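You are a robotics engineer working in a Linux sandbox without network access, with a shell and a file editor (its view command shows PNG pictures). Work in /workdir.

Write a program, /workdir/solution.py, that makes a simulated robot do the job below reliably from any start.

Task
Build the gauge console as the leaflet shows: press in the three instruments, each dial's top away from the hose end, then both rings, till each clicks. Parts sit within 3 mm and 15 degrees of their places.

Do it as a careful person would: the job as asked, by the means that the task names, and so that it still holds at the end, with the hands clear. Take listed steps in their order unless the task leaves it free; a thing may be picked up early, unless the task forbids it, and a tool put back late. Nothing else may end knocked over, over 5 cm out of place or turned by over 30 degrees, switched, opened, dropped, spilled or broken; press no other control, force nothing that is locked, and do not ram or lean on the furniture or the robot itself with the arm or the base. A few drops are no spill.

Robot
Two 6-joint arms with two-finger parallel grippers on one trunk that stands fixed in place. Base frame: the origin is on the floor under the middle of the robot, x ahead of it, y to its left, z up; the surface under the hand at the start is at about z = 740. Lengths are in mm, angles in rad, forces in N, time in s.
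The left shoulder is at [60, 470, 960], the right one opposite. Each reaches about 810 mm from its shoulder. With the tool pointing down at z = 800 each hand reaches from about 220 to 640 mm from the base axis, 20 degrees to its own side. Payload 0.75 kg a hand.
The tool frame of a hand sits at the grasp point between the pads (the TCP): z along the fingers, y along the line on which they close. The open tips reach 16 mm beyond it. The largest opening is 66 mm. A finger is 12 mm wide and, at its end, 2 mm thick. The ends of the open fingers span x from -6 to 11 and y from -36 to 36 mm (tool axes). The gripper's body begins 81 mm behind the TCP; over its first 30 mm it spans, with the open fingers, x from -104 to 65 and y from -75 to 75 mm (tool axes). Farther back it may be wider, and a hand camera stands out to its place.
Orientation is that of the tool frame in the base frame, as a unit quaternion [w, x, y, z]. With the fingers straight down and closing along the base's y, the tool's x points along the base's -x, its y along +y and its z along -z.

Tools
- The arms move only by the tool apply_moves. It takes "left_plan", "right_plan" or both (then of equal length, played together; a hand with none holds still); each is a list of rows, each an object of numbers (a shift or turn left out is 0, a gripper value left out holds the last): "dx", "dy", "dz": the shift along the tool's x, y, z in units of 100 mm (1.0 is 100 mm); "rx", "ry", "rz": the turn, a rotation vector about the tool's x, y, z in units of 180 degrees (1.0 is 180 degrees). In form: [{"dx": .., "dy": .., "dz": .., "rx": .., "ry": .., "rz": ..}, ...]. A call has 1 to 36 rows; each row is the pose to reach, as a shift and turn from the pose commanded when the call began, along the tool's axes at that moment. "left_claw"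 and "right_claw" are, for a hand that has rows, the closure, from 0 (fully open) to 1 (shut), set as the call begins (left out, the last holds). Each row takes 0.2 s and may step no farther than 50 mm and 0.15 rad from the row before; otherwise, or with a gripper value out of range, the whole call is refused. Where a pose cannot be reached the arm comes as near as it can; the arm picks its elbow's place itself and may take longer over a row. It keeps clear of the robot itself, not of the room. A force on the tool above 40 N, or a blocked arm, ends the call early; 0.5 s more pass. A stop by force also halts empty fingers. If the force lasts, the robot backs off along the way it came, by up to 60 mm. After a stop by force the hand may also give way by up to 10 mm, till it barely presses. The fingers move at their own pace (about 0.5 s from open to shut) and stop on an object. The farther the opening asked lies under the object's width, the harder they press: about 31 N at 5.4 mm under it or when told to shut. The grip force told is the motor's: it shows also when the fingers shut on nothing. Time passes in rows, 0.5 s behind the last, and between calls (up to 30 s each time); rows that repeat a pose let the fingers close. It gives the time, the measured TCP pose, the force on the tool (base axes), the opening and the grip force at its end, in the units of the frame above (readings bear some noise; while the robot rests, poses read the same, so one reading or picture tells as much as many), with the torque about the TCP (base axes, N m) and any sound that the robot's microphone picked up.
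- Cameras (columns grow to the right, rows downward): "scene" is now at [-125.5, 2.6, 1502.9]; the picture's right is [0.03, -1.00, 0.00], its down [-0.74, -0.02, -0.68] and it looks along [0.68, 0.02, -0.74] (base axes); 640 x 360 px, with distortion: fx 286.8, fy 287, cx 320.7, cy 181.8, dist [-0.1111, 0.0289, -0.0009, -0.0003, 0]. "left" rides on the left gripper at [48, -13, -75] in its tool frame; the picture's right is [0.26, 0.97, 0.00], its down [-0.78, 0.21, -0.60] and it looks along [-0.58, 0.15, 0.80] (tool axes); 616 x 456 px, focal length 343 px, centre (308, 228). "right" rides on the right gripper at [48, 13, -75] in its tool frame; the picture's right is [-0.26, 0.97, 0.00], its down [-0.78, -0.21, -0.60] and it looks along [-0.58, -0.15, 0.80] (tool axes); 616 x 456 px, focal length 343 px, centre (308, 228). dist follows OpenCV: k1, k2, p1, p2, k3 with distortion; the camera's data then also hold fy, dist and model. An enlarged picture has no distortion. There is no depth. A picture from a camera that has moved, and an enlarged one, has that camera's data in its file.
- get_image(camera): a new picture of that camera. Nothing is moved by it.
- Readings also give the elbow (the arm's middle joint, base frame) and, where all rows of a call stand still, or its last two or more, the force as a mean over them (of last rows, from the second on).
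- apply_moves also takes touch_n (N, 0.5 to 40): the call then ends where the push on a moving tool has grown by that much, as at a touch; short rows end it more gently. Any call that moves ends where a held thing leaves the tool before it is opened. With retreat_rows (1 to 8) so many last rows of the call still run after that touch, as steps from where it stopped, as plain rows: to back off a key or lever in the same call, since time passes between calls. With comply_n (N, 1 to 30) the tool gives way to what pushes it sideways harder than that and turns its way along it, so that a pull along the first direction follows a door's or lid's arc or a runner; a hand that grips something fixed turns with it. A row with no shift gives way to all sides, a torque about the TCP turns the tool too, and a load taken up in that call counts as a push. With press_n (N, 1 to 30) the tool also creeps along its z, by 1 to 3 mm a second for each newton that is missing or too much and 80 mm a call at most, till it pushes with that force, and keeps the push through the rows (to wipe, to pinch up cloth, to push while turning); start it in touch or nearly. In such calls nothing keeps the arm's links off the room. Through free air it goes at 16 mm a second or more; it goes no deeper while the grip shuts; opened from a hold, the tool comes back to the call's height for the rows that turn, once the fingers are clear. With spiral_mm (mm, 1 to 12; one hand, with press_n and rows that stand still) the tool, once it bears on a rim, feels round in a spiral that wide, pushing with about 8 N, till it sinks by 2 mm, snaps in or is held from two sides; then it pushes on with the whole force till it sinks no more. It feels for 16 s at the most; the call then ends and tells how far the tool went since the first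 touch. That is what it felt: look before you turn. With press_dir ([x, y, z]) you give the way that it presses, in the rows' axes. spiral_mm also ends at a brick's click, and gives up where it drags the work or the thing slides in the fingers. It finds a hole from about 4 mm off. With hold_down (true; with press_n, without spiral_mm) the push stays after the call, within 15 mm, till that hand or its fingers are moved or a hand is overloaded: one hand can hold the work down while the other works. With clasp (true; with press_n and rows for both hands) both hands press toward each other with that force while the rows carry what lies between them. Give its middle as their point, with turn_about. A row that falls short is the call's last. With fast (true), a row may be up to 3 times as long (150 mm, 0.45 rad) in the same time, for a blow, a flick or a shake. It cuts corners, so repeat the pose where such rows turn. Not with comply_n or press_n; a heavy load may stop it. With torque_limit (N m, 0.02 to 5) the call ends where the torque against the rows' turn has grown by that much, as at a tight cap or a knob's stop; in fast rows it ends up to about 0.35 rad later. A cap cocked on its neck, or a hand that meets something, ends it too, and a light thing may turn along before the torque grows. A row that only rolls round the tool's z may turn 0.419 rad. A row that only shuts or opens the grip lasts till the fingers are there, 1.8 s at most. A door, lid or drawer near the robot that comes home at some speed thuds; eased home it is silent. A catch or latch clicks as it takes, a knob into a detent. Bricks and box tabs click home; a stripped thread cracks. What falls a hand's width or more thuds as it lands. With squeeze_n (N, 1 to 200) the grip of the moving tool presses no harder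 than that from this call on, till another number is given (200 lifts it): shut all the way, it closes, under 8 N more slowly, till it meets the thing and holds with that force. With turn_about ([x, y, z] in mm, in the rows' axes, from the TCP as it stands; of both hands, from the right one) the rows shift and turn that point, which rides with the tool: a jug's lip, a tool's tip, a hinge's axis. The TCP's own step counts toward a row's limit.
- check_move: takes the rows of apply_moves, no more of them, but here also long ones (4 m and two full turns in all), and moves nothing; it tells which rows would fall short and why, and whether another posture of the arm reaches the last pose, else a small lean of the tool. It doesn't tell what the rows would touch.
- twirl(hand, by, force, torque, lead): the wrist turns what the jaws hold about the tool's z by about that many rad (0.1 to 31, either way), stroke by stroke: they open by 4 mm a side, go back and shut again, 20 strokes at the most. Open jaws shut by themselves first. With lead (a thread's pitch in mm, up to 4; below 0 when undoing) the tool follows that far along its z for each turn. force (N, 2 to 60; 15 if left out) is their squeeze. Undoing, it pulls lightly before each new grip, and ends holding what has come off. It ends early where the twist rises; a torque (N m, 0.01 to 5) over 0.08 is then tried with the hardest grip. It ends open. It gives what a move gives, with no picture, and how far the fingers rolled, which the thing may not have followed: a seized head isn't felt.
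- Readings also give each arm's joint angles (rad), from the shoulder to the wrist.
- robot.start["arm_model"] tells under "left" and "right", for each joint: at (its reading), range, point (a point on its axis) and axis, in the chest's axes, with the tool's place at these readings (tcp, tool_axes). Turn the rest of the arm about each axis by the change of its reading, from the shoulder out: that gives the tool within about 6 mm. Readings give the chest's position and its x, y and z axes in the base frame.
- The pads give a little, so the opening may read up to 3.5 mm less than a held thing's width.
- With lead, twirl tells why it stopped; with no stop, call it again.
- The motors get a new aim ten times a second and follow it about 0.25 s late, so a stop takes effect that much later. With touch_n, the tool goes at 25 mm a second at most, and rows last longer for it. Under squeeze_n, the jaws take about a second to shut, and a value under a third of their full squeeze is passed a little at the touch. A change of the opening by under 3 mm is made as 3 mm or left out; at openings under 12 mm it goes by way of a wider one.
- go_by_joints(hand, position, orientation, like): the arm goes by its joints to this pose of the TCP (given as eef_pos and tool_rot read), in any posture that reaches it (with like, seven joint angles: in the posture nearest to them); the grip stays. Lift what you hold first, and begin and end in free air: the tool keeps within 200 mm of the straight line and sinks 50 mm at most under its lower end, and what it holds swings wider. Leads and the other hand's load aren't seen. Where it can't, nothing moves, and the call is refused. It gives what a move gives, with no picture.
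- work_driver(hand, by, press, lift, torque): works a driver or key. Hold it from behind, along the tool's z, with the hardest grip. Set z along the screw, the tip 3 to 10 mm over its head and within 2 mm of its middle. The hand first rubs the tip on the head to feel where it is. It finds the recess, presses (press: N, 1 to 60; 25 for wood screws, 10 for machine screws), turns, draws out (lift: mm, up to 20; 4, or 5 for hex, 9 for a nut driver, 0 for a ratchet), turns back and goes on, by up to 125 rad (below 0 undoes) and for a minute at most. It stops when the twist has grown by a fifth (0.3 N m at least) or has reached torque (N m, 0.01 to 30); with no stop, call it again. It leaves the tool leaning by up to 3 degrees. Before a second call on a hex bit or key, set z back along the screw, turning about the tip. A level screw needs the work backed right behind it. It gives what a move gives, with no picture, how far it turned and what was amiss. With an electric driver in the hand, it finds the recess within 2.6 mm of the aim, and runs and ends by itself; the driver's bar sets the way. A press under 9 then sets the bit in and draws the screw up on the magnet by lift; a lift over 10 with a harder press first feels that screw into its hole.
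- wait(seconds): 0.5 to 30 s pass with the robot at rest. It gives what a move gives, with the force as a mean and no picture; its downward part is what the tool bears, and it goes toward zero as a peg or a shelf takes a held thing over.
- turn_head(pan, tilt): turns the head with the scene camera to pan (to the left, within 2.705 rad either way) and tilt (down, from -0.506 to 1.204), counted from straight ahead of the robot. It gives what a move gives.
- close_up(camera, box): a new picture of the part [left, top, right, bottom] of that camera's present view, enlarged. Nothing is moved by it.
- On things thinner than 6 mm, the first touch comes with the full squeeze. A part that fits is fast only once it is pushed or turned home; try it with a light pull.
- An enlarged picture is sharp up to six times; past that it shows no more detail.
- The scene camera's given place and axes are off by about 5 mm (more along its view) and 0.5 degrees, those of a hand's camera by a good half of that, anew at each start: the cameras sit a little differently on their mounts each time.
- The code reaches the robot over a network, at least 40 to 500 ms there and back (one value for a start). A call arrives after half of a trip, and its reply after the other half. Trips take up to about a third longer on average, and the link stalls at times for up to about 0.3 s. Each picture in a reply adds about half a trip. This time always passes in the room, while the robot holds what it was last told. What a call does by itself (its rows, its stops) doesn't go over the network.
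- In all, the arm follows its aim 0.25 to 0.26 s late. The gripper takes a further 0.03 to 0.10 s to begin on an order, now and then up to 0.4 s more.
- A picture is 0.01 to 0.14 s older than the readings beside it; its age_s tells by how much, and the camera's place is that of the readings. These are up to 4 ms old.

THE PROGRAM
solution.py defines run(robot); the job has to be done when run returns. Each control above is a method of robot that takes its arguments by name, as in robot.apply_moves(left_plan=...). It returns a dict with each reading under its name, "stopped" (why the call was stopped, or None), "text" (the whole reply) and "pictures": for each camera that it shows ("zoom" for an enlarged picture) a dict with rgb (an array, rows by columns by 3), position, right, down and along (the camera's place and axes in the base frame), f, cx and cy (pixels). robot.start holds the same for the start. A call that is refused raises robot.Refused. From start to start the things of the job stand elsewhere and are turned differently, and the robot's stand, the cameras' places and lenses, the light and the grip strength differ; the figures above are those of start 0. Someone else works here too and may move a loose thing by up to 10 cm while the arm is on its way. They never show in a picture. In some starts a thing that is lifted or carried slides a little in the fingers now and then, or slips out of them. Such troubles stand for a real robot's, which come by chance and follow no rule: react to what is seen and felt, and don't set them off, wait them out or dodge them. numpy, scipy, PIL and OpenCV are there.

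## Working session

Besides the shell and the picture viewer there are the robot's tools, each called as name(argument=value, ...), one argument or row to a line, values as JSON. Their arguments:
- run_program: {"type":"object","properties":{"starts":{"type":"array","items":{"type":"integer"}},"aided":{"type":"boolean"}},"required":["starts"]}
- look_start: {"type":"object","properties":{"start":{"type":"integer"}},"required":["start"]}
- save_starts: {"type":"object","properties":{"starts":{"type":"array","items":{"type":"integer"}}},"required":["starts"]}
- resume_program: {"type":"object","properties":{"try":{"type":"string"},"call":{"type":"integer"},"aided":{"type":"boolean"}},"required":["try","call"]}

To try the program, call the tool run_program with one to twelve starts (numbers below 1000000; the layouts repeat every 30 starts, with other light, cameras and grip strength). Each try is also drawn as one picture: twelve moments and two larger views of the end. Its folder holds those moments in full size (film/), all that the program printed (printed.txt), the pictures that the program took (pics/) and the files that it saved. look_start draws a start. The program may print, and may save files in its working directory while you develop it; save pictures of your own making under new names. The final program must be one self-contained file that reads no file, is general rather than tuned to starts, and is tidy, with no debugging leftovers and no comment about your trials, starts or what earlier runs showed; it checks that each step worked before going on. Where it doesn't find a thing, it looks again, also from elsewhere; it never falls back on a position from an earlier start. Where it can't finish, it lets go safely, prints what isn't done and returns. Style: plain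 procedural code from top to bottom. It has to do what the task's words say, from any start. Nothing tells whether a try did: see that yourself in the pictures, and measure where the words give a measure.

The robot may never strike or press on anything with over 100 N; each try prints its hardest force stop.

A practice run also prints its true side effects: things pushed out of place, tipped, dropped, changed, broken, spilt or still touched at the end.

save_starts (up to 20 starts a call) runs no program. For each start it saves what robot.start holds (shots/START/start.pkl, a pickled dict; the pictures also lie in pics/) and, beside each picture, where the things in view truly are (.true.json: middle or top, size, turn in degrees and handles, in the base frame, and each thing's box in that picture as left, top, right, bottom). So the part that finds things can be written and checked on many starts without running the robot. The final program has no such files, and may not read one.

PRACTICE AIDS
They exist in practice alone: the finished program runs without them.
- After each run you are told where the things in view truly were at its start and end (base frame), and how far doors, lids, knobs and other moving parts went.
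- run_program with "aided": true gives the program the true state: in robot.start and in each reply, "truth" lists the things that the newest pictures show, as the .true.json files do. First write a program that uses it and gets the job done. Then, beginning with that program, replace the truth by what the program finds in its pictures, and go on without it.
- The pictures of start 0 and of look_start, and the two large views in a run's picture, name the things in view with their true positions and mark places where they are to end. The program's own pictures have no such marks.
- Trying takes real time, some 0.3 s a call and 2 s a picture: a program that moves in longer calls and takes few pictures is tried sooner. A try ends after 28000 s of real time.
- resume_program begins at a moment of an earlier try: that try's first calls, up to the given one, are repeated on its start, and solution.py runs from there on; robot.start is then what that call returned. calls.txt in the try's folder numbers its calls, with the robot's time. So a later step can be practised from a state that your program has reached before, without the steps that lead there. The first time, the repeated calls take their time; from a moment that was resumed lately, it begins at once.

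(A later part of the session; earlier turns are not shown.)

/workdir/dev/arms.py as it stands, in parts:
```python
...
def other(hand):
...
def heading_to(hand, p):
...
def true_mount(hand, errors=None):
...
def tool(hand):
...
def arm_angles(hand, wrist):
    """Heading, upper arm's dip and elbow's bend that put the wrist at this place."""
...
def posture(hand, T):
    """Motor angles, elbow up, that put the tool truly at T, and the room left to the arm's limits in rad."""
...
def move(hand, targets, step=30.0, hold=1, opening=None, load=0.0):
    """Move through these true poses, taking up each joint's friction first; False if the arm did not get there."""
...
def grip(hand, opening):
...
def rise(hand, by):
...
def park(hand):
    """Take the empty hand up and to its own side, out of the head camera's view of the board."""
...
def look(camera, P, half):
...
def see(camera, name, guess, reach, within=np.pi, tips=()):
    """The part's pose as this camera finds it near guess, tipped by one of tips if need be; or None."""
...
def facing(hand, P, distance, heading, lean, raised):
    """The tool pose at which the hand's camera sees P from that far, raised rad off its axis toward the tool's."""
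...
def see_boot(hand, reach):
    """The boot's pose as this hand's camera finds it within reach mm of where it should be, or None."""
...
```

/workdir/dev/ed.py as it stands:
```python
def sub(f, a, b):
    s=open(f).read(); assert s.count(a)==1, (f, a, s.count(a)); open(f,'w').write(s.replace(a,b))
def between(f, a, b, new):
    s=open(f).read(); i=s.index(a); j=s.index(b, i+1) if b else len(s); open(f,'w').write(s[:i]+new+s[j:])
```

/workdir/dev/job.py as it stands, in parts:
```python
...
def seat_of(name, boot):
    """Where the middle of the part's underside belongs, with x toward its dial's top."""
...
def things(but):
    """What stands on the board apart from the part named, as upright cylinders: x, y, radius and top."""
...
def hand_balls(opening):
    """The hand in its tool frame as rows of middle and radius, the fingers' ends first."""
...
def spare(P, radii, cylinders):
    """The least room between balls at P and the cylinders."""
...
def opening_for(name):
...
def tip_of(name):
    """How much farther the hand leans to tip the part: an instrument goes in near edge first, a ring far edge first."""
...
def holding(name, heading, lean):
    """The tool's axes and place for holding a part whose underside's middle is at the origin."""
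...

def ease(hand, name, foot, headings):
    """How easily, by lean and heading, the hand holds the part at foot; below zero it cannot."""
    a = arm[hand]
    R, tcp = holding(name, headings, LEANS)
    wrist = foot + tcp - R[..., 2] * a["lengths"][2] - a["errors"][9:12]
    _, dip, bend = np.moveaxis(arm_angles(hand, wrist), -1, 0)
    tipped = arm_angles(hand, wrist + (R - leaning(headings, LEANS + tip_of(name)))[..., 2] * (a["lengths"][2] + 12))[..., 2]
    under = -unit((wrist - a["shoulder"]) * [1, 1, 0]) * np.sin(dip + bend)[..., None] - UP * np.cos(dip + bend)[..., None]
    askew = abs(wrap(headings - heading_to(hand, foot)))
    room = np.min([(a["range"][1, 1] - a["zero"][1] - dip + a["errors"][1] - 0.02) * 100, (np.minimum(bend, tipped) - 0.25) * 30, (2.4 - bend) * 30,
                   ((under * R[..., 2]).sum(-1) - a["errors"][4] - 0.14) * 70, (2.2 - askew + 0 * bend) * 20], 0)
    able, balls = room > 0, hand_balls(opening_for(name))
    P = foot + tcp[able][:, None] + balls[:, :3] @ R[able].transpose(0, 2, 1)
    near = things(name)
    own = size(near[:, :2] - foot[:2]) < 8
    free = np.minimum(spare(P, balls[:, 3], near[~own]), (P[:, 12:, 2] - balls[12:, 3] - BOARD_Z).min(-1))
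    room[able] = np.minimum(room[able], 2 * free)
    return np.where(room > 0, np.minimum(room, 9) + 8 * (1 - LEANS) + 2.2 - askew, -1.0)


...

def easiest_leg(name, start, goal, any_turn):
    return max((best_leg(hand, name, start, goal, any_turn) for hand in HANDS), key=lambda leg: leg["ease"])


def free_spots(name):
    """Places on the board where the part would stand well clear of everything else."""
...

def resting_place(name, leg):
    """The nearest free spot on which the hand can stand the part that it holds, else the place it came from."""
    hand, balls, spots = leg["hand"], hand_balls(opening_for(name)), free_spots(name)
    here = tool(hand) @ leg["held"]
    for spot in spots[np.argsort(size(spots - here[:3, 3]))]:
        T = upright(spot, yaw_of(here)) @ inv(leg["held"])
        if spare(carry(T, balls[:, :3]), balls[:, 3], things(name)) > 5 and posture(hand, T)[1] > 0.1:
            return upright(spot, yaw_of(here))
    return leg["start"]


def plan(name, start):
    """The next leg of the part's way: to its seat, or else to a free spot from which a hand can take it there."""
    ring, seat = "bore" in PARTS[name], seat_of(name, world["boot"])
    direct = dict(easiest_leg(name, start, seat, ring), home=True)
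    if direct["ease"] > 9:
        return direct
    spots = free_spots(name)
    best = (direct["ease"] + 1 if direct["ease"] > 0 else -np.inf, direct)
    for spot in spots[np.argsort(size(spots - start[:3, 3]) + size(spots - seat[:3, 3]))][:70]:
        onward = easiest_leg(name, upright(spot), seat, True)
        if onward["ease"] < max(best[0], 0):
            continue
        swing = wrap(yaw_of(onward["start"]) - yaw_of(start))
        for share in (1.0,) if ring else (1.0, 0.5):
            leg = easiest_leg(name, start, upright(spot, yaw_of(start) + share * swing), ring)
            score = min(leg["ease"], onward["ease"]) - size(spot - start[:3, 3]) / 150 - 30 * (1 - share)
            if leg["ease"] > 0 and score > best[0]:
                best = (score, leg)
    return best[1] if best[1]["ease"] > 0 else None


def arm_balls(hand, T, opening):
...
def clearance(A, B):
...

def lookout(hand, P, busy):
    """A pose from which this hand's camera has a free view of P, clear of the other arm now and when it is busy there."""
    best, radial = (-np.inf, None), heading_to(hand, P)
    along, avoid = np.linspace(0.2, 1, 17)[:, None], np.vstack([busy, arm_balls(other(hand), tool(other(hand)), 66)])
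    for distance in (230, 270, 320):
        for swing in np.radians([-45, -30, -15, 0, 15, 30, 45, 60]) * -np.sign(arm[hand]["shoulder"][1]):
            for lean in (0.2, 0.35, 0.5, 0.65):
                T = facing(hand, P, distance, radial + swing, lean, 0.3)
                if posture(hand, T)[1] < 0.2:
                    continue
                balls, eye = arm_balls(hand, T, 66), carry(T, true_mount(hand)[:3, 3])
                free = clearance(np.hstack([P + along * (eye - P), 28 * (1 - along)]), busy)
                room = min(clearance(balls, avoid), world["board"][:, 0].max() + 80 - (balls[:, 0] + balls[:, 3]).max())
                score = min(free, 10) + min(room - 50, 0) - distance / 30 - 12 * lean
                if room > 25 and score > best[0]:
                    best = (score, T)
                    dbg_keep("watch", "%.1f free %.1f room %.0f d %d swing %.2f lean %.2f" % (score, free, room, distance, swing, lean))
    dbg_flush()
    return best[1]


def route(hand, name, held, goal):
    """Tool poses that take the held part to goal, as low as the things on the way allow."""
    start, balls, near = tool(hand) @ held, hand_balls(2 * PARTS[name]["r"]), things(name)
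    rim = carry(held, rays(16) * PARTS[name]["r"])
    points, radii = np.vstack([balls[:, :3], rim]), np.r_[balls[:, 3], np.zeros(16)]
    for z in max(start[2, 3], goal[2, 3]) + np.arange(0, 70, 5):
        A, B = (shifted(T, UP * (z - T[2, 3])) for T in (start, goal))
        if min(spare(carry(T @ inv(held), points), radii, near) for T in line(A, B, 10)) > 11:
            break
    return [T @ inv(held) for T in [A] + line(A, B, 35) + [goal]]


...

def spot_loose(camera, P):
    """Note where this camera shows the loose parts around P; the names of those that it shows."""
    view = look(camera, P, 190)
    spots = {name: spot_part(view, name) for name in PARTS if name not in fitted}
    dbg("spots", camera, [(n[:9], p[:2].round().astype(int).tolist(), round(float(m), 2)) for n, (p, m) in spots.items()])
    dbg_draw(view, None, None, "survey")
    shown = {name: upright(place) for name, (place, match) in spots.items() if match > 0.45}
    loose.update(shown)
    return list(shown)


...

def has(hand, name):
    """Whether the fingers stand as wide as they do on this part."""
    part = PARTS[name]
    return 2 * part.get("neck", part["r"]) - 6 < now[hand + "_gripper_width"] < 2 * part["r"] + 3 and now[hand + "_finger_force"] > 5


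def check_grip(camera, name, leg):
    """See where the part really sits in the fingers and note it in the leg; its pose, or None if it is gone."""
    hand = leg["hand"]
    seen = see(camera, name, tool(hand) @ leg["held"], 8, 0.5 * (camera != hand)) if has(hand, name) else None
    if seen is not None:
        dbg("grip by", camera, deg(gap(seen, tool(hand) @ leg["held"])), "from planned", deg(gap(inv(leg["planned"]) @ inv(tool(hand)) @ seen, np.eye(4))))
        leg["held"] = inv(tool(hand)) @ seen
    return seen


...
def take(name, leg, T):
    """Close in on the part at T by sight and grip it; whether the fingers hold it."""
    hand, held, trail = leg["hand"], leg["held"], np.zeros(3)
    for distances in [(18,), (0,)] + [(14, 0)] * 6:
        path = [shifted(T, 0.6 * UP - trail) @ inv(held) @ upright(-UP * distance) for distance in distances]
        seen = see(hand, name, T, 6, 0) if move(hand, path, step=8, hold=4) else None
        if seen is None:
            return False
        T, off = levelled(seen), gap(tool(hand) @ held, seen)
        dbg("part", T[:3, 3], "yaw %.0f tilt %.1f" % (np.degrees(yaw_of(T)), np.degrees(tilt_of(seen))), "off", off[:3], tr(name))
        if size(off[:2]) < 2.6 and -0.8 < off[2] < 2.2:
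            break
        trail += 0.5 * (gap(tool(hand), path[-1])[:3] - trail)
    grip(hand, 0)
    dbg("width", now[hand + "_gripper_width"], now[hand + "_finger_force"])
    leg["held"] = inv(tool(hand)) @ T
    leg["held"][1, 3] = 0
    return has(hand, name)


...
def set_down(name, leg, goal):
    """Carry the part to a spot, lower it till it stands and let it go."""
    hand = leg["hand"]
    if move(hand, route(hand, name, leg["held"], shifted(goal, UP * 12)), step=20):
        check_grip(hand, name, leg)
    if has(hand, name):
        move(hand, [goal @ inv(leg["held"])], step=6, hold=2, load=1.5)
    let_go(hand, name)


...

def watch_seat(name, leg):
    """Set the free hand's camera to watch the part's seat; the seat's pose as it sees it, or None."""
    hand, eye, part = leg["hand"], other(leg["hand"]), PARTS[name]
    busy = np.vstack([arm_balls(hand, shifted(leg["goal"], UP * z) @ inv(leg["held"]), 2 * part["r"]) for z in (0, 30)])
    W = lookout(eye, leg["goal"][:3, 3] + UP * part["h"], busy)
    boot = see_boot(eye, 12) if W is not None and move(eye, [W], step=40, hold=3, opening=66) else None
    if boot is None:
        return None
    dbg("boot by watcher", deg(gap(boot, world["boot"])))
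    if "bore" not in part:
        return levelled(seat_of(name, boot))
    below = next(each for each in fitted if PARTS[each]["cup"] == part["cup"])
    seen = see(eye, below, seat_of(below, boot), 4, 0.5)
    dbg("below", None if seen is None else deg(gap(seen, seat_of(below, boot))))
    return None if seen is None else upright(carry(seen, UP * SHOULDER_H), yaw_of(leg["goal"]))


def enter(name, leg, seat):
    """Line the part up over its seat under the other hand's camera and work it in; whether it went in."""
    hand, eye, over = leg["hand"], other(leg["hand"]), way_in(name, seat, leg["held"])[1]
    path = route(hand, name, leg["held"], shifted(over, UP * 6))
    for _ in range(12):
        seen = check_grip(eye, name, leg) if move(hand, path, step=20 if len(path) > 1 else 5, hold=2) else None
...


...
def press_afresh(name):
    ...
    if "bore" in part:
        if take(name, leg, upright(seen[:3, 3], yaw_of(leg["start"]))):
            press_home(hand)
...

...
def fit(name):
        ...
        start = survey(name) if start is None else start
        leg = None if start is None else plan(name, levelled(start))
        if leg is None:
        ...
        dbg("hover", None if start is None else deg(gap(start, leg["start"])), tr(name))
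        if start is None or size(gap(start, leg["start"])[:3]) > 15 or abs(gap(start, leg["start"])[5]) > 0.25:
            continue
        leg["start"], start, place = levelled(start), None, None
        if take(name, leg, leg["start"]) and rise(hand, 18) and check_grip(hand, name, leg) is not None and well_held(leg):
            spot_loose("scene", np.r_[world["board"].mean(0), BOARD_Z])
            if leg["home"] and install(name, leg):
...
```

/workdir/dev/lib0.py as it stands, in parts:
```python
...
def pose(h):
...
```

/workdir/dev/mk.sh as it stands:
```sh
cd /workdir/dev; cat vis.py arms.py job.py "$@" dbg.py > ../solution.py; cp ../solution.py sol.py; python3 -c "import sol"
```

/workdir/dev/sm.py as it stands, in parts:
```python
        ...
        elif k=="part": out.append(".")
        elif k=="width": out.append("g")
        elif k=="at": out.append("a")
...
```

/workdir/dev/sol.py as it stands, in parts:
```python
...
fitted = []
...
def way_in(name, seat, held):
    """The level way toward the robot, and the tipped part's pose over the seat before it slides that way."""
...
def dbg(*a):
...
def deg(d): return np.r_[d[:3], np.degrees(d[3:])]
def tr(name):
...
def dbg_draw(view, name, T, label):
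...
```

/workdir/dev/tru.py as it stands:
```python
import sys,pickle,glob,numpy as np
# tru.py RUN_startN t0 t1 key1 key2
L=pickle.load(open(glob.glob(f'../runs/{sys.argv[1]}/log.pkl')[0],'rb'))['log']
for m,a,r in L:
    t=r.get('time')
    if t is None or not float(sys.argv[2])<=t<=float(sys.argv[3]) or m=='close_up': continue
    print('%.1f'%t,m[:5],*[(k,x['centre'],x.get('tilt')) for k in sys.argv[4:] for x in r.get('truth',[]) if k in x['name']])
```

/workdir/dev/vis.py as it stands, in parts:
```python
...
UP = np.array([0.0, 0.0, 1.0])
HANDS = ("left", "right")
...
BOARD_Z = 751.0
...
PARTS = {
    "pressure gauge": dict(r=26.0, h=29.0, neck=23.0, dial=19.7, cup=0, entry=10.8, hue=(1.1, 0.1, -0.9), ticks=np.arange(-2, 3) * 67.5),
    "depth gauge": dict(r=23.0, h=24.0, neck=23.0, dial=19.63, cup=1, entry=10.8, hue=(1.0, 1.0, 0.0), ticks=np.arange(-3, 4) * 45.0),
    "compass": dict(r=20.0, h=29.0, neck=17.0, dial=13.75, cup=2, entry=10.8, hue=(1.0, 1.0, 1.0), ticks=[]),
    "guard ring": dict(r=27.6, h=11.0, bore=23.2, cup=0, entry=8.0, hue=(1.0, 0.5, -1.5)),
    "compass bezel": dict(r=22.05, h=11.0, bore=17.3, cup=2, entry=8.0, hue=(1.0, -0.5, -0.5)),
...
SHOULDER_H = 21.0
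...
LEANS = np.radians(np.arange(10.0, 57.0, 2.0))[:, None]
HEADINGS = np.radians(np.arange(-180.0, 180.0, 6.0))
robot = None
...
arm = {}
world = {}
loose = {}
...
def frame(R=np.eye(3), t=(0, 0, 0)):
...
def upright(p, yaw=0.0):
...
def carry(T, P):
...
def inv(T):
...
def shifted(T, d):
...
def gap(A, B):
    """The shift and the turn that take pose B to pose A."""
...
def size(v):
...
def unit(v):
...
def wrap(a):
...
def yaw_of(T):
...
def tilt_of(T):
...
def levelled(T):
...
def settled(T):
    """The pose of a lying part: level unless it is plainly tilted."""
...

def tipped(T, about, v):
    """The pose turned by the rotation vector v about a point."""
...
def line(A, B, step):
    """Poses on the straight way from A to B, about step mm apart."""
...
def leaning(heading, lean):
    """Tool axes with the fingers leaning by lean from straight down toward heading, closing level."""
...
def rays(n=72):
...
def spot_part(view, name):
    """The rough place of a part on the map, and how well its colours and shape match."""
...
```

View /tmp/a.png

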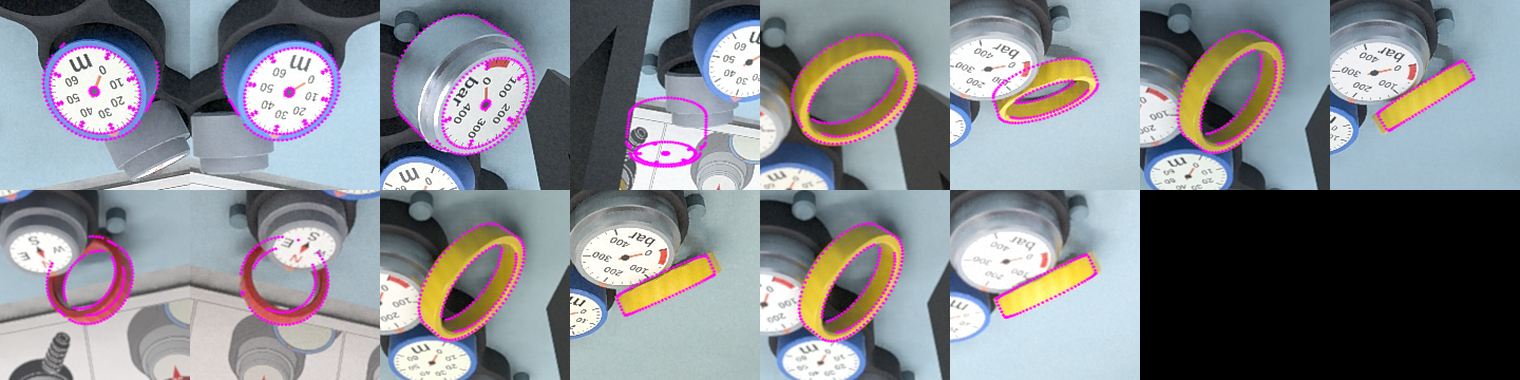

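```bash
cd /workdir/dev; python3 - <<'E'
from ed import *
between('job.py','def ease(','def easiest_leg(','''def ease(hand, name, pose, headings):
    """How easily, by lean and heading, the hand holds the part at this pose; below zero it cannot."""
    a, foot, tilt = arm[hand], pose[:3, 3], (pose @ inv(levelled(pose)))[:3, :3]
    R, tcp = holding(name, headings, LEANS)
    R, tcp, tipped_R = tilt @ R, foot + tcp @ tilt.T, tilt @ leaning(headings, LEANS + tip_of(name))
    wrist = tcp - R[..., 2] * a["lengths"][2] - a["errors"][9:12]
    _, dip, bend = np.moveaxis(arm_angles(hand, wrist), -1, 0)
    _, tipped_dip, tipped_bend = np.moveaxis(arm_angles(hand, wrist + (R - tipped_R)[..., 2] * (a["lengths"][2] + 12) + 6 * UP), -1, 0)
    under = -unit((wrist - a["shoulder"]) * [1, 1, 0]) * np.sin(dip + bend)[..., None] - UP * np.cos(dip + bend)[..., None]
    askew = abs(wrap(headings - heading_to(hand, foot)))
    lowest = a["range"][1, 1] - a["zero"][1] + a["errors"][1]
    room = np.min([(lowest - dip - 0.02) * 100, (lowest - tipped_dip) * 200, (np.minimum(bend, tipped_bend) - 0.25) * 30, (2.4 - bend) * 30,
                   ((under * R[..., 2]).sum(-1) - a["errors"][4] - 0.14) * 70, (2.2 - askew + 0 * bend) * 20], 0)
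    able, balls, near = room > 0, hand_balls(opening_for(name)), things(name)
    P = tcp[able][:, None] + balls[:, :3] @ R[able].transpose(0, 2, 1)
    own = (size(near[:, :2] - foot[:2]) < 8) & (tilt_of(pose) < 0.05)
    above = P[..., 2] - balls[:, 3] - min(BOARD_Z, foot[2])
    room[able] = np.min([room[able], 2 * spare(P, balls[:, 3], near[~own]), 2 * above[:, 12:].min(-1), 8 * above.min(-1)], 0)
    return np.where(room > 0, np.minimum(room, 9) + 8 * (1 - LEANS) + 2.2 - askew, -1.0)


def best_leg(hand, name, start, goal, any_turn):
    """The easiest way for one hand to take the part from start to goal: its ease, the grip, and both poses."""
    swing = 0.0 if any_turn else yaw_of(goal) - yaw_of(start)
    put = ease(hand, name, goal, HEADINGS)
    take = ease(hand, name, start, HEADINGS - swing) if put.max() > 0 else put
    taken = take.max(1, keepdims=True) if any_turn else take
    both = np.where(np.minimum(taken, put) > 0, 0.9 * np.minimum(taken, put) + 0.05 * (taken + put), -1.0)
    row, column = np.unravel_index(both.argmax(), both.shape)
    if any_turn:
        start = spun(start, yaw_of(goal) + HEADINGS[take[row].argmax()] - HEADINGS[column])
    held = inv(frame(*holding(name, HEADINGS[column] - yaw_of(goal), LEANS[row, 0])))
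    return dict(ease=both.max(), hand=hand, planned=held, held=held, start=start, goal=goal, home=False)


''')
sub('vis.py','''def tipped(T''','''def spun(T, yaw):
    """The pose turned about its own z to this yaw."""
    return T @ upright((0, 0, 0), yaw - yaw_of(T))


def tipped(T''')
between('job.py','def resting_place(','def plan(','''def resting_place(name, leg):
    """The nearest free spot on which the hand can stand the part that it holds, else the place it came from."""
    hand, balls, spots = leg["hand"], hand_balls(opening_for(name)), free_spots(name)
    here = tool(hand) @ leg["held"]
    for spot in spots[np.argsort(size(spots - here[:3, 3]))]:
        goal = upright(spot, yaw_of(here) + heading_to(hand, spot) - heading_to(hand, here[:3, 3]))
        T = goal @ inv(leg["held"])
        if spare(carry(T, balls[:, :3]), balls[:, 3], things(name)) > 5 and min(posture(hand, shifted(T, UP * z))[1] for z in (0, 60)) > 0.1:
            return goal
    return leg["start"]


''')
between('job.py','def spot_loose(','def has(','''def spot_loose(camera, P, least):
    """Note where this camera shows loose parts around P that match by at least this much; their names."""
    view, shown = look(camera, P, 190), {}
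    spots = {name: spot_part(view, name) for name in PARTS if name not in fitted}
    dbg("spots", camera, [(n[:9], p[:2].round().astype(int).tolist(), round(float(m), 2)) for n, (p, m) in spots.items()])
    dbg_draw(view, None, None, "survey")
    for name in sorted(spots, key=lambda each: -spots[each][1]):
        place, match = spots[name]
        if match > least and all(size(place - T[:3, 3]) > 25 for T in shown.values()):
            shown[name] = upright(place)
    loose.update(shown)
    return list(shown)


def survey(name):
    """Look for the part with the head camera; if that shows it nowhere or by the boot, with the hands' cameras."""
    middle = np.r_[world["board"].mean(0), BOARD_Z]
    for hand in HANDS:
        park(hand)
    if name in spot_loose("scene", middle, 0.45) and spare(loose[name][None, :3, 3], PARTS[name]["r"], things(name)) > 3:
        T = see("scene", name, loose[name], 3)
        if T is not None:
            return T
    side = 1 if loose.get(name, world["boot"])[1, 3] > world["boot"][1, 3] - 10 else -1
    for aside in side * np.array([40, -40, 190, -190]):
        hand, P = HANDS[int(aside < 0)], middle + [0, aside, 0]
        park(other(hand))
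        if move(hand, [facing(hand, P, 300, heading_to(hand, P), 0.3, 0.0)], step=40, opening=66) and name in spot_loose(hand, P, 0.15):
            T = see(hand, name, loose[name], 22, tips=np.vstack([0.35 * rays(6), 0.7 * rays(12)]))
            T = None if T is None else see(hand, name, T, 16, tips=0.1 * rays(4))
            dbg("found", hand, None if T is None else deg(gap(T, np.eye(4))), tr(name))
            if T is not None:
                return T
    return None


''')
sub('job.py','''    seen = see(camera, name, tool(hand) @ leg["held"], 8, 0.5 * (camera != hand)) if has(hand, name) else None''','''    swivels = np.outer([0.12, -0.12, 0.24, -0.24], tool(hand)[:3, 1])
    seen = see(camera, name, tool(hand) @ leg["held"], 8, 0.5 * (camera != hand), swivels) if has(hand, name) else None''')
sub('job.py','T, off = levelled(seen), gap(tool(hand) @ held, seen)','T, off = settled(seen), gap(tool(hand) @ held, seen)')
sub('job.py','''    if move(hand, route(hand, name, leg["held"], shifted(goal, UP * 12)), step=20):
        check_grip(hand, name, leg)
''','''    path = route(hand, name, leg["held"], shifted(goal, UP * 12))
    if move(hand, [T for T in path if posture(hand, T)[1] >= 0], step=20):
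        check_grip(hand, name, leg)
''')
sub('job.py','plan(name, levelled(start))','plan(name, settled(start))')
sub('job.py','''        if start is None or size(gap(start, leg["start"])[:3]) > 15 or abs(gap(start, leg["start"])[5]) > 0.25:
            continue
        leg["start"], start, place = levelled(start), None, None''','''        if start is None or size(gap(start, leg["start"])[:3]) > 15 or size(gap(start, leg["start"])[3:]) > 0.25:
            continue
        leg["start"], start, place = settled(start), None, None''')
sub('job.py','''            spot_loose("scene", np.r_[world["board"].mean(0), BOARD_Z])''','''            spot_loose("scene", np.r_[world["board"].mean(0), BOARD_Z], 0.45)''')
sub('job.py','take(name, leg, upright(seen[:3, 3], yaw_of(leg["start"])))','take(name, leg, spun(levelled(seen), yaw_of(leg["start"])))')
# several lookouts
between('job.py','def lookout(','def route(','''def lookouts(hand, P, busy):
    """Poses, the best first, from which this hand's camera sees P, clear of the other arm now and when it is busy there."""
    found, radial = [], heading_to(hand, P)
    along, avoid = np.linspace(0.2, 1, 17)[:, None], np.vstack([busy, arm_balls(other(hand), tool(other(hand)), 66)])
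    for distance in (230, 270, 320):
        for swing in np.radians([-45, -30, -15, 0, 15, 30, 45, 60]) * -np.sign(arm[hand]["shoulder"][1]):
            for lean in (0.2, 0.35, 0.5, 0.65):
                T = facing(hand, P, distance, radial + swing, lean, 0.3)
                if posture(hand, T)[1] < 0.2:
                    continue
                balls, eye = arm_balls(hand, T, 66), carry(T, true_mount(hand)[:3, 3])
                free = clearance(np.hstack([P + along * (eye - P), 28 * (1 - along)]), busy)
                room = min(clearance(balls, avoid), world["board"][:, 0].max() + 80 - (balls[:, 0] + balls[:, 3]).max())
                if room > 25:
                    found.append((min(free, 10) + min(room - 50, 0) - distance / 30 - 12 * lean, T))
    return [T for _, T in sorted(found, key=lambda pair: -pair[0])]


''')
between('job.py','def watch_seat(','def enter(','''def watch_seat(name, leg):
    """Set the free hand's camera to watch the part's seat; the seat's pose as it sees it, or None."""
    hand, eye, part = leg["hand"], other(leg["hand"]), PARTS[name]
    busy = np.vstack([arm_balls(hand, shifted(leg["goal"], UP * z) @ inv(leg["held"]), 2 * part["r"]) for z in (0, 30)])
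    for W, reach in zip(lookouts(eye, leg["goal"][:3, 3] + UP * part["h"], busy), (12, 25, 25, 50)):
        boot = see_boot(eye, reach) if move(eye, [W], step=40, hold=3, opening=66) else None
        dbg("boot by watcher", None if boot is None else deg(gap(boot, world["boot"])))
        if boot is None:
            continue
        if size(gap(boot, world["boot"])[:2]) > 12:
            world["boot"] = upright(np.r_[boot[:2, 3], BOARD_Z], yaw_of(boot))
        if "bore" not in part:
            return levelled(seat_of(name, boot))
        below = next(each for each in fitted if PARTS[each]["cup"] == part["cup"])
        seen = see(eye, below, seat_of(below, boot), 4, 0.5)
        dbg("below", None if seen is None else deg(gap(seen, seat_of(below, boot))))
        if seen is not None:
            return upright(carry(seen, UP * SHOULDER_H), yaw_of(leg["goal"]))
    return None


''')
E
sh mk.sh; cat t_plan.py
```

```text
import pickle,time,types
import sol
from sol import *
st=pickle.load(open('../shots/1/start.pkl','rb')); sol.robot=types.SimpleNamespace(start=st); now.update(st)
for h in HANDS: load_arm(h)
world.update(boot=upright((525,20,751)),board=cv2.boxPoints(((565,20),(280,560),0)))
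L={'pressure gauge':(530,145,50),'depth gauge':(510,-100,-65),'compass':(565,-175,30),'guard ring':(590,225,0),'compass bezel':(610,-95,0)}
for n,(x,y,a) in L.items(): loose[n]=upright((x,y,751),np.radians(a))
for n in PARTS:
    for k in range(3):
        t=time.time(); leg=plan(n,loose[n]); h=leg['hand']
        P=[posture(h,leg[k]@inv(leg['held'])) for k in ('start','goal')]
        print(n,h,leg['home'],'ease %.1f lean %.0f'%(leg['ease'],np.degrees(np.arccos(-leg['held'][2,2]))),leg['goal'][:2,3],'%.0f'%np.degrees(yaw_of(leg['goal'])),P[0][0],P[1][0],'%.1fs'%(time.time()-t))
        loose[n]=leg['goal']
        if leg['home']:
            g,held=leg['goal'],leg['held']
            W=lookout(other(h),g[:3,3]+UP*PARTS[n]['h'],np.vstack([arm_balls(h,T,2*PARTS[n]['r']) for T in (g@inv(held),shifted(g,UP*30)@inv(held))])); print('   ',OUT[-1],W[:3,3])
            fitted.append(n); loose.pop(n); break
```

```bash
cd /workdir/dev; python3 - <<'E'
from ed import *
sub('job.py','(12, 25, 25, 50)','(12, 25, 50, 110)')
E
sh mk.sh; cat > t_plan2.py <<'E'
import pickle,time,types,glob,sys
import sol
from sol import *
L={'pressure gauge':(5,125,50),'depth gauge':(-15,-120,-65),'compass':(40,-195,30),'guard ring':(65,205,0),'compass bezel':(85,-115,0)}
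def show(n,leg):
    if leg is None: return n[:1]+' NONE'
    h=leg['hand']; g=leg['goal']; rooms=[posture(h,leg[k]@inv(leg['held']))[1] for k in ('start','goal')]
    if leg['home']: rooms+=[posture(h,shifted(way_in(n,g,leg['held'])[1],-UP*z)@inv(leg['held']))[1] for z in (0,12)]
    return '%s%s%s e%.0f l%.0f r%.2f'%(n[0].upper() if 'bez' not in n else 'B',h[0],'' if leg['home'] else 's',leg['ease'],np.degrees(np.arccos(-leg['held'][2,2])),min(rooms))
for f in sorted(glob.glob('../runs/%s*/log.pkl'%sys.argv[1])):
    P=pickle.load(open(f,'rb')); world.update(P['world']); arm.update(P['arm']); fitted[:]=[]; out=[]
    for n,(x,y,a) in L.items(): loose[n]=world['boot']@upright((x,y,0),np.radians(a))
    if len(sys.argv)>2:
        for n,c,t,to,k in (('pressure gauge',(2,46,26),35,88,0),('depth gauge',(61,0,27),30,177,1),('compass',(75,-15,32),0,0,2),('guard ring',(18,50,15),21,68,3),('guard ring',(14,41,23),43,74,3),('guard ring',(14,-41,23),43,-74,3),('compass bezel',(100,35,20),50,80,4),('compass bezel',(100,-35,20),50,-80,4)):
            fitted[:]=list(PARTS)[:k]; keep=dict(loose)
            for m in fitted: loose.pop(m)
            c=carry(world['boot'],c); T=tipped(upright(c-UP*PARTS[n]['h']/2),c,np.radians(t)*np.array([-np.sin(np.radians(to)),np.cos(np.radians(to)),0]))
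            out.append(show(n,plan(n,T))); loose.update(keep)
    else:
      for n in PARTS:
        for k in range(3):
            leg=plan(n,loose[n]); out.append(show(n,leg))
            if leg is None: break
            loose[n]=leg['goal']
            if leg['home']: fitted.append(n); loose.pop(n); break
    print(f[12:19],' | '.join(out))
E
python3 t_plan2.py 023;  python3 t_plan2.py 023_start[14] t
```

```text
start18 Pl e16 l20 r0.15 | Dr e10 l42 r0.08 | Crs e17 l10 r0.28 | Cl e9 l52 r0.09 | Gl e16 l26 r0.17 | Brs e15 l30 r0.19 | Bl e11 l50 r0.03
start22 Pl e16 l20 r0.15 | Drs e17 l10 r0.27 | Dl e14 l34 r0.14 | Crs e17 l10 r0.24 | Cl e9 l52 r0.09 | Gl e16 l26 r0.17 | Brs e15 l32 r0.18 | Bl e11 l50 r0.03
start24 Pl e16 l18 r0.15 | Dr e11 l42 r0.10 | Crs e17 l10 r0.29 | Cl e11 l50 r0.10 | Gl e16 l24 r0.16 | Brs e15 l28 r0.18 | Bl e11 l50 r0.06
start25 Pl e16 l18 r0.15 | Dr e11 l42 r0.09 | Crs e17 l10 r0.29 | Cl e11 l48 r0.10 | Gl e16 l24 r0.17 | Brs e15 l30 r0.19 | Bl e12 l48 r0.06
start27 Pl e16 l20 r0.16 | Dr e9 l42 r0.07 | Crs e17 l10 r0.28 | Cl e10 l50 r0.09 | Gl e16 l24 r0.14 | Brs e15 l30 r0.18 | Bl e11 l50 r0.05
start28 Pl e16 l20 r0.13 | Drs e17 l10 r0.25 | Dl e14 l34 r0.11 | Crs e17 l10 r0.27 | Cl e8 l52 r0.06 | Gl e16 l26 r0.14 | Brs e15 l30 r0.18 | Bl e10 l52 r0.03
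start29 Pl e16 l20 r0.15 | Drs e17 l10 r0.28 | Dl e14 l34 r0.11 | Crs e17 l10 r0.26 | Cl e9 l50 r0.08 | Gl e16 l26 r0.17 | Brs e15 l32 r0.18 | Bl e11 l50 r0.04
start43 Pl e16 l22 r0.14 | Dr e10 l42 r0.08 | Crs e17 l10 r0.28 | Cl e6 l52 r0.05 | Gl e15 l28 r0.15 | Brs e15 l30 r0.19 | Bl e8 l54 r0.02
start18 Pl e12 l18 r0.09 | Dls e16 l20 r0.16 | Cl e8 l50 r0.07 | Gl e15 l26 r0.17 | Gl e15 l24 r0.12 | Gr e14 l32 r0.12 | Bls e4 l40 r0.04 | c NONE
start43 Pl e13 l20 r0.10 | Dls e16 l20 r0.12 | Cl e6 l52 r0.05 | Gl e15 l28 r0.15 | Gl e15 l26 r0.11 | Gr e14 l32 r0.12 | c NONE | c NONE
```

```bash
cd /workdir/dev; cat > e11.py <<'E'


_enter, DROPPED = enter, []
def enter(name, leg, seat):
    rng = np.random.default_rng(int(abs(robot.start["left_eef_pos"][2]) * 10) + len(fitted))
    if name in DROPPED or rng.random() > 0.6:
        return _enter(name, leg, seat)
    DROPPED.append(name); hand = leg["hand"]
    path = route(hand, name, leg["held"], shifted(way_in(name, seat, leg["held"])[1], UP * 6))
    path = [T for A, B in zip(path, path[1:]) for T in line(A, B, 3)]
    d = rng.uniform(0, 50)
    k = next(i for i, T in enumerate(path) if size(gap(T @ leg["held"], seat)[:2]) < max(d, 5))
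    move(hand, path[:k:8] + [shifted(path[k], -UP * rng.uniform(0, 4))], step=20)
    grip(hand, 66); rise(hand, 40); dbg("DROP", name, d, tr(name)); print("DROP", name, "%.0f" % d, tr(name))
    return False
E
python3 - <<'E'
from ed import *
sub('sm.py','''        elif k=="width"''','''        elif k=="DROP": out.append("[DROP %s]"%l.split()[-1])
        elif k=="found": out.append(" F"+("?" if w[3]=="None" else w[2][0]))
        elif k=="width"''')
E
sh mk.sh e11.py
```

```text
(no output)
```

run_program(
  starts=[30,31,32,33,34,35],
  aided=true,
)

```text
start 30: the program ran to its end; ended at 386 s after 259 calls; force stops 0; side effects: none; picture: runs/024_start30/film.png
truly, at the start (base frame, mm): pressure gauge capsule middle [530.0, 145.0, 765.0], turned -40.0 degrees; depth gauge capsule middle [510.0, -100.0, 763.0], turned -155.0 degrees; compass capsule middle [565.0, -175.0, 765.0], turned -60.0 degrees; gauge guard ring middle [590.0, 225.0, 756.0], turned 90.0 degrees; compass bezel middle [610.0, -95.0, 756.0], turned 90.0 degrees; console boot middle [560.0, 20.0, 760.0], turned -90.0 degrees; console job board middle [565.0, 20.0, 750.0], turned -90.0 degrees
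truly, at the end (base frame, mm): pressure gauge capsule middle [526.0, 19.0, 772.0], turned -90.0 degrees; depth gauge capsule middle [469.0, -178.0, 774.0], turned 65.0 degrees; compass capsule middle [565.0, -175.0, 765.0], turned -60.0 degrees; gauge guard ring middle [590.0, 225.0, 756.0], turned 90.0 degrees; compass bezel middle [610.0, -95.0, 756.0], turned 90.0 degrees; blue hose middle [502.0, -405.0, 744.0]; red hose middle [502.0, -523.0, 744.0]; blue hose plug middle [608.0, -373.0, 747.0], turned -90.0 degrees; blue hose plug middle [608.0, -437.0, 747.0], turned -90.0 degrees; red hose plug middle [608.0, -555.0, 747.0], turned -90.0 degrees; green hose middle [503.0, -641.0, 744.0]; green hose plug middle [608.0, -609.0, 747.0], turned -90.0 degrees; console boot middle [561.0, 19.0, 760.0], turned -90.0 degrees; console job board middle [565.0, 20.0, 750.0], turned -90.0 degrees; green hose plug middle [608.0, -673.0, 747.0], turned -90.0 degrees
DROP pressure gauge 50 T[528  71 775] -68 27
DROP depth gauge 45 T[ 469 -178  774] 65 90
Not done: depth gauge, compass, guard ring, compass bezel

start 31: the program ran to its end; ended at 535 s after 292 calls; force stops 0; side effects: none; picture: runs/024_start31/film.png
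truly, at the start (base frame, mm): pressure gauge capsule middle [530.0, 145.0, 765.0], turned -40.0 degrees; depth gauge capsule middle [510.0, -100.0, 763.0], turned -155.0 degrees; compass capsule middle [565.0, -175.0, 765.0], turned -60.0 degrees; gauge guard ring middle [590.0, 225.0, 756.0], turned 90.0 degrees; compass bezel middle [610.0, -95.0, 756.0], turned 90.0 degrees; console boot middle [560.0, 20.0, 760.0], turned -90.0 degrees; console job board middle [565.0, 20.0, 750.0], turned -90.0 degrees
truly, at the end (base frame, mm): pressure gauge capsule middle [523.0, 20.0, 772.0], turned -91.0 degrees; depth gauge capsule middle [581.0, 19.0, 769.0], turned -91.0 degrees; compass capsule middle [633.0, 18.0, 772.0], turned -93.0 degrees; gauge guard ring middle [523.0, 20.0, 785.0], turned 68.0 degrees; compass bezel middle [633.0, 18.0, 784.0], turned -147.0 degrees; blue hose middle [502.0, -405.0, 744.0]; red hose middle [502.0, -523.0, 744.0]; blue hose plug middle [608.0, -373.0, 747.0], turned -90.0 degrees; blue hose plug middle [608.0, -437.0, 747.0], turned -90.0 degrees; red hose plug middle [608.0, -491.0, 747.0], turned -90.0 degrees; red hose plug middle [608.0, -555.0, 747.0], turned -90.0 degrees; green hose middle [503.0, -641.0, 744.0]; green hose plug middle [608.0, -609.0, 747.0], turned -90.0 degrees; console boot middle [558.0, 20.0, 760.0], turned -91.0 degrees; console job board middle [565.0, 20.0, 750.0], turned -90.0 degrees
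DROP compass bezel 18 T[622 -43 756] -103 180
The console is built.

start 32: the program ran to its end; ended at 355 s after 208 calls; force stops 0; side effects: none; picture: runs/024_start32/film.png
truly, at the start (base frame, mm): pressure gauge capsule middle [530.0, 145.0, 765.0], turned -40.0 degrees; depth gauge capsule middle [510.0, -100.0, 763.0], turned -155.0 degrees; compass capsule middle [565.0, -175.0, 765.0], turned -60.0 degrees; gauge guard ring middle [590.0, 225.0, 756.0], turned 90.0 degrees; compass bezel middle [610.0, -95.0, 756.0], turned 90.0 degrees; console boot middle [560.0, 20.0, 760.0], turned -90.0 degrees; console job board middle [565.0, 20.0, 750.0], turned -90.0 degrees; blue hose middle [502.0, -405.0, 744.0]
truly, at the end (base frame, mm): pressure gauge capsule middle [537.0, 78.0, 777.0], turned -24.0 degrees; depth gauge capsule middle [510.0, -100.0, 763.0], turned -155.0 degrees; compass capsule middle [565.0, -175.0, 765.0], turned -60.0 degrees; gauge guard ring middle [590.0, 225.0, 756.0], turned 90.0 degrees; compass bezel middle [610.0, -95.0, 756.0], turned 90.0 degrees; blue hose middle [502.0, -405.0, 744.0]; red hose middle [502.0, -523.0, 744.0]; blue hose plug middle [607.0, -373.0, 747.0], turned -90.0 degrees; blue hose plug middle [607.0, -437.0, 747.0], turned -90.0 degrees; red hose plug middle [607.0, -555.0, 747.0], turned -90.0 degrees; green hose middle [502.0, -641.0, 744.0]; green hose plug middle [607.0, -609.0, 747.0], turned -90.0 degrees; console boot middle [560.0, 20.0, 760.0], turned -90.0 degrees; console job board middle [565.0, 20.0, 750.0], turned -90.0 degrees; green hose plug middle [607.0, -673.0, 747.0], turned -90.0 degrees
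DROP pressure gauge 32 T[537  78 777] -24 90
Not done: pressure gauge, depth gauge, compass, guard ring, compass bezel

start 33: the program ran to its end; ended at 583 s after 356 calls; force stops 0; side effects: none; picture: runs/024_start33/film.png
truly, at the start (base frame, mm): pressure gauge capsule middle [530.0, 145.0, 765.0], turned -40.0 degrees; depth gauge capsule middle [510.0, -100.0, 763.0], turned -155.0 degrees; compass capsule middle [565.0, -175.0, 765.0], turned -60.0 degrees; gauge guard ring middle [590.0, 225.0, 756.0], turned 90.0 degrees; compass bezel middle [610.0, -95.0, 756.0], turned 90.0 degrees; yellow hose middle [502.0, -759.0, 744.0]; green hose middle [502.0, -641.0, 744.0]; black hose middle [502.0, -877.0, 744.0]; red hose middle [502.0, -523.0, 744.0]; console boot middle [560.0, 20.0, 760.0], turned -90.0 degrees; yellow hose plug middle [607.0, -727.0, 747.0], turned -90.0 degrees; green hose plug middle [607.0, -673.0, 747.0], turned -90.0 degrees; console job board middle [565.0, 20.0, 750.0], turned -90.0 degrees; yellow hose plug middle [607.0, -791.0, 747.0], turned -90.0 degrees; green hose plug middle [607.0, -609.0, 747.0], turned -90.0 degrees; black hose plug middle [607.0, -845.0, 747.0], turned -90.0 degrees
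truly, at the end (base frame, mm): pressure gauge capsule middle [524.0, 21.0, 772.0], turned -90.0 degrees; depth gauge capsule middle [582.0, 22.0, 769.0], turned -89.0 degrees; compass capsule middle [607.0, -17.0, 771.0], turned -141.0 degrees; gauge guard ring middle [590.0, 225.0, 756.0], turned 90.0 degrees; compass bezel middle [610.0, -95.0, 756.0], turned 90.0 degrees; blue hose middle [502.0, -405.0, 744.0]; red hose middle [502.0, -523.0, 744.0]; blue hose plug middle [607.0, -373.0, 747.0], turned -90.0 degrees; red hose plug middle [607.0, -555.0, 747.0], turned -90.0 degrees; green hose middle [502.0, -641.0, 744.0]; green hose plug middle [607.0, -609.0, 747.0], turned -90.0 degrees; console boot middle [559.0, 21.0, 760.0], turned -89.0 degrees; console job board middle [565.0, 20.0, 750.0], turned -90.0 degrees
DROP pressure gauge 11 T[525  24 781] -85 25
DROP depth gauge 24 T[572   3 781] -89 0
DROP compass 49 T[607 -17 771] -141 90
Not done: compass, guard ring, compass bezel

start 34: the program ran to its end; ended at 380 s after 259 calls; force stops 0; side effects: none; picture: runs/024_start34/film.png
truly, at the start (base frame, mm): pressure gauge capsule middle [530.0, 145.0, 765.0], turned -40.0 degrees; depth gauge capsule middle [510.0, -100.0, 763.0], turned -155.0 degrees; compass capsule middle [565.0, -175.0, 765.0], turned -60.0 degrees; gauge guard ring middle [590.0, 225.0, 756.0], turned 90.0 degrees; compass bezel middle [610.0, -95.0, 756.0], turned 90.0 degrees; console boot middle [560.0, 20.0, 760.0], turned -90.0 degrees; yellow hose middle [502.0, -759.0, 744.0]; console job board middle [565.0, 20.0, 750.0], turned -90.0 degrees; green hose middle [503.0, -641.0, 744.0]; black hose middle [503.0, -877.0, 744.0];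 red hose middle [502.0, -523.0, 744.0]; yellow hose plug middle [608.0, -727.0, 747.0], turned -90.0 degrees; green hose plug middle [608.0, -673.0, 747.0], turned -90.0 degrees; yellow hose plug middle [608.0, -791.0, 747.0], turned -90.0 degrees; green hose plug middle [608.0, -609.0, 747.0], turned -90.0 degrees; black hose plug middle [608.0, -845.0, 747.0], turned -90.0 degrees
truly, at the end (base frame, mm): pressure gauge capsule middle [507.0, 127.0, 765.0], turned -93.0 degrees; depth gauge capsule middle [570.0, -41.0, 774.0], turned -169.0 degrees; compass capsule middle [565.0, -175.0, 765.0], turned -60.0 degrees; gauge guard ring middle [590.0, 225.0, 756.0], turned 90.0 degrees; compass bezel middle [610.0, -95.0, 756.0], turned 90.0 degrees; blue hose middle [502.0, -405.0, 744.0]; red hose middle [502.0, -523.0, 744.0]; blue hose plug middle [608.0, -373.0, 747.0], turned -90.0 degrees; blue hose plug middle [608.0, -437.0, 747.0], turned -90.0 degrees; red hose plug middle [608.0, -491.0, 747.0], turned -90.0 degrees; red hose plug middle [608.0, -555.0, 747.0], turned -90.0 degrees; green hose middle [503.0, -641.0, 744.0]; green hose plug middle [608.0, -609.0, 747.0], turned -90.0 degrees; console boot middle [560.0, 21.0, 760.0], turned -91.0 degrees; console job board middle [565.0, 20.0, 750.0], turned -90.0 degrees
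DROP pressure gauge 21 T[526  41 783] -82 0
DROP depth gauge 41 T[570 -41 774] -169 90
Not done: depth gauge, compass, guard ring, compass bezel

start 35: the program ran to its end; ended at 390 s after 227 calls; force stops 0; side effects: none; picture: runs/024_start35/film.png
truly, at the start (base frame, mm): pressure gauge capsule middle [530.0, 145.0, 765.0], turned -40.0 degrees; depth gauge capsule middle [510.0, -100.0, 763.0], turned -155.0 degrees; compass capsule middle [565.0, -175.0, 765.0], turned -60.0 degrees; gauge guard ring middle [590.0, 225.0, 756.0], turned 90.0 degrees; compass bezel middle [610.0, -95.0, 756.0], turned 90.0 degrees; console boot middle [560.0, 20.0, 760.0], turned -90.0 degrees; console job board middle [565.0, 20.0, 750.0], turned -90.0 degrees; blue hose middle [502.0, -405.0, 744.0]; blue hose plug middle [608.0, -373.0, 747.0], turned -90.0 degrees; blue hose plug middle [608.0, -437.0, 747.0], turned -90.0 degrees; red hose middle [502.0, -523.0, 744.0]; red hose plug middle [608.0, -491.0, 747.0], turned -90.0 degrees
truly, at the end (base frame, mm): pressure gauge capsule middle [525.0, 20.0, 772.0], turned -88.0 degrees; depth gauge capsule middle [583.0, 20.0, 769.0], turned -90.0 degrees; compass capsule middle [379.0, -338.0, 754.0], turned -17.0 degrees; gauge guard ring middle [590.0, 225.0, 756.0], turned 90.0 degrees; compass bezel middle [610.0, -95.0, 756.0], turned 90.0 degrees; blue hose middle [502.0, -405.0, 744.0]; red hose middle [502.0, -523.0, 744.0]; blue hose plug middle [608.0, -373.0, 747.0], turned -90.0 degrees; red hose plug middle [608.0, -555.0, 747.0], turned -90.0 degrees; green hose middle [503.0, -641.0, 744.0]; green hose plug middle [608.0, -609.0, 747.0], turned -90.0 degrees;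 console boot middle [560.0, 20.0, 760.0], turned -90.0 degrees; console job board middle [565.0, 20.0, 750.0], turned -90.0 degrees; green hose plug middle [608.0, -673.0, 747.0], turned -90.0 degrees
Not done: compass, guard ring, compass bezel
```

```bash
cd /workdir/dev; python3 sm.py 024 | cut -c1-420; grep -n "PLAN compass" ../runs/024_start35/dbg.txt | head -3 | cut -c1-150;  python3 tru.py 024_start35 185 260 "compass cap" | awk '{k=$4 $5 $6 $7; if (k!=p) print; p=k}'
```

```text
30  | Pl@55 h..g[DROP 27] Fl | Pl@88 h..gaa--i2(S 20.6 r0.09) | Drs@143 h..g | Dl@174 h..g[DROP 90] | t=385.5 cpu 43.94
31  | Pl@59 h..gaaa--i1(S 23.5 r0.07) | Dr@123 h..ga----i3(S 23.8 r0.03) | Crs@193 h..g | Cl@226 h..ga---i1(S 19.0 r0.03) | Gl@294 h..gaa-----<  None [] {'heard': 'pop'}>-i4(S S 21.0 r0.21) | Brs@364 h..g | Bl@397 h..g[DROP 180] | Brs@435 h..g | Bl@469 h..gaa---i2(S 17.2 r0.06) | t=534.7 cpu 30.92
32  | Pl@58 h..g[DROP 90] F? F? F? F? F? F? F? F? F? F? F? | t=354.6 cpu 75.21
33  | Pl@48 h..g[DROP 25] F? F? Fr | Prs@105 h | Pr@117 h..gaa---i3(S 15.6 r0.03) | Drs@166 h..g | Dl@196 h..g[DROP 0] Fr | Dl@226 h..gaa-----i2(S 24.4 r0.12) | Crs@290 h...g | Cl@320 h? | Crs@329 h..g | Cl@354 h..g[DROP 90] F? F? Fr F? F? Fl F? F? F? Fr Fl F? F? Fl F? F? Fl Fl F? F? F? F? | t=582.7 cpu 173.91
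34  | Pl@54 h..g[DROP 0] Fl | Pl@89 h..ga--i1(S 23.5 r0.12) | Dr@142 h...g[DROP 90] Fl | Dl@185 h..g<  None [] {'heard': 'pop'}>< go_by_joints stopped (left hand): the held thing left the tool; the c> | t=380.0 cpu 38.43
35  | Pl@52 h? | Pl@60 h..gaa----i1(S 24.7 r0.11) | Dr@117 h...g<  stopped in row 8 (right hand): the held thing left the tool; the com> | Dl@151 h..gaa---i1(S 14.8 r0.11) | Crs@208 h..g F?<  None [] {'heard': 'thud'}> Fr Fl Fl Fl Fl Fl F? F? Fl Fl Fl | t=389.5 cpu 128.55
141: 208.6 PLAN compass right stage ease 17.1 lean 10 [ 554.81 -170.83  751.  ] [497.53 -93.77 751.  ] 29 -36
187.7 apply ('compass cap', [565.0, -175.0, 765.0], 0)
224.4 apply ('compass cap', [566.0, -174.0, 766.0], 0)
225.8 apply ('compass cap', [566.0, -174.0, 779.0], 0)
226.9 apply ('compass cap', [565.0, -174.0, 801.0], 0)
228.0 apply ('compass cap', [565.0, -174.0, 819.0], 0)
230.1 go_by ('compass cap', [375.0, -342.0, 919.0], 5)
233.3 apply ('compass cap', [374.0, -343.0, 919.0], 5)
242.9 apply ('compass cap', [379.0, -338.0, 754.0], 180)
```

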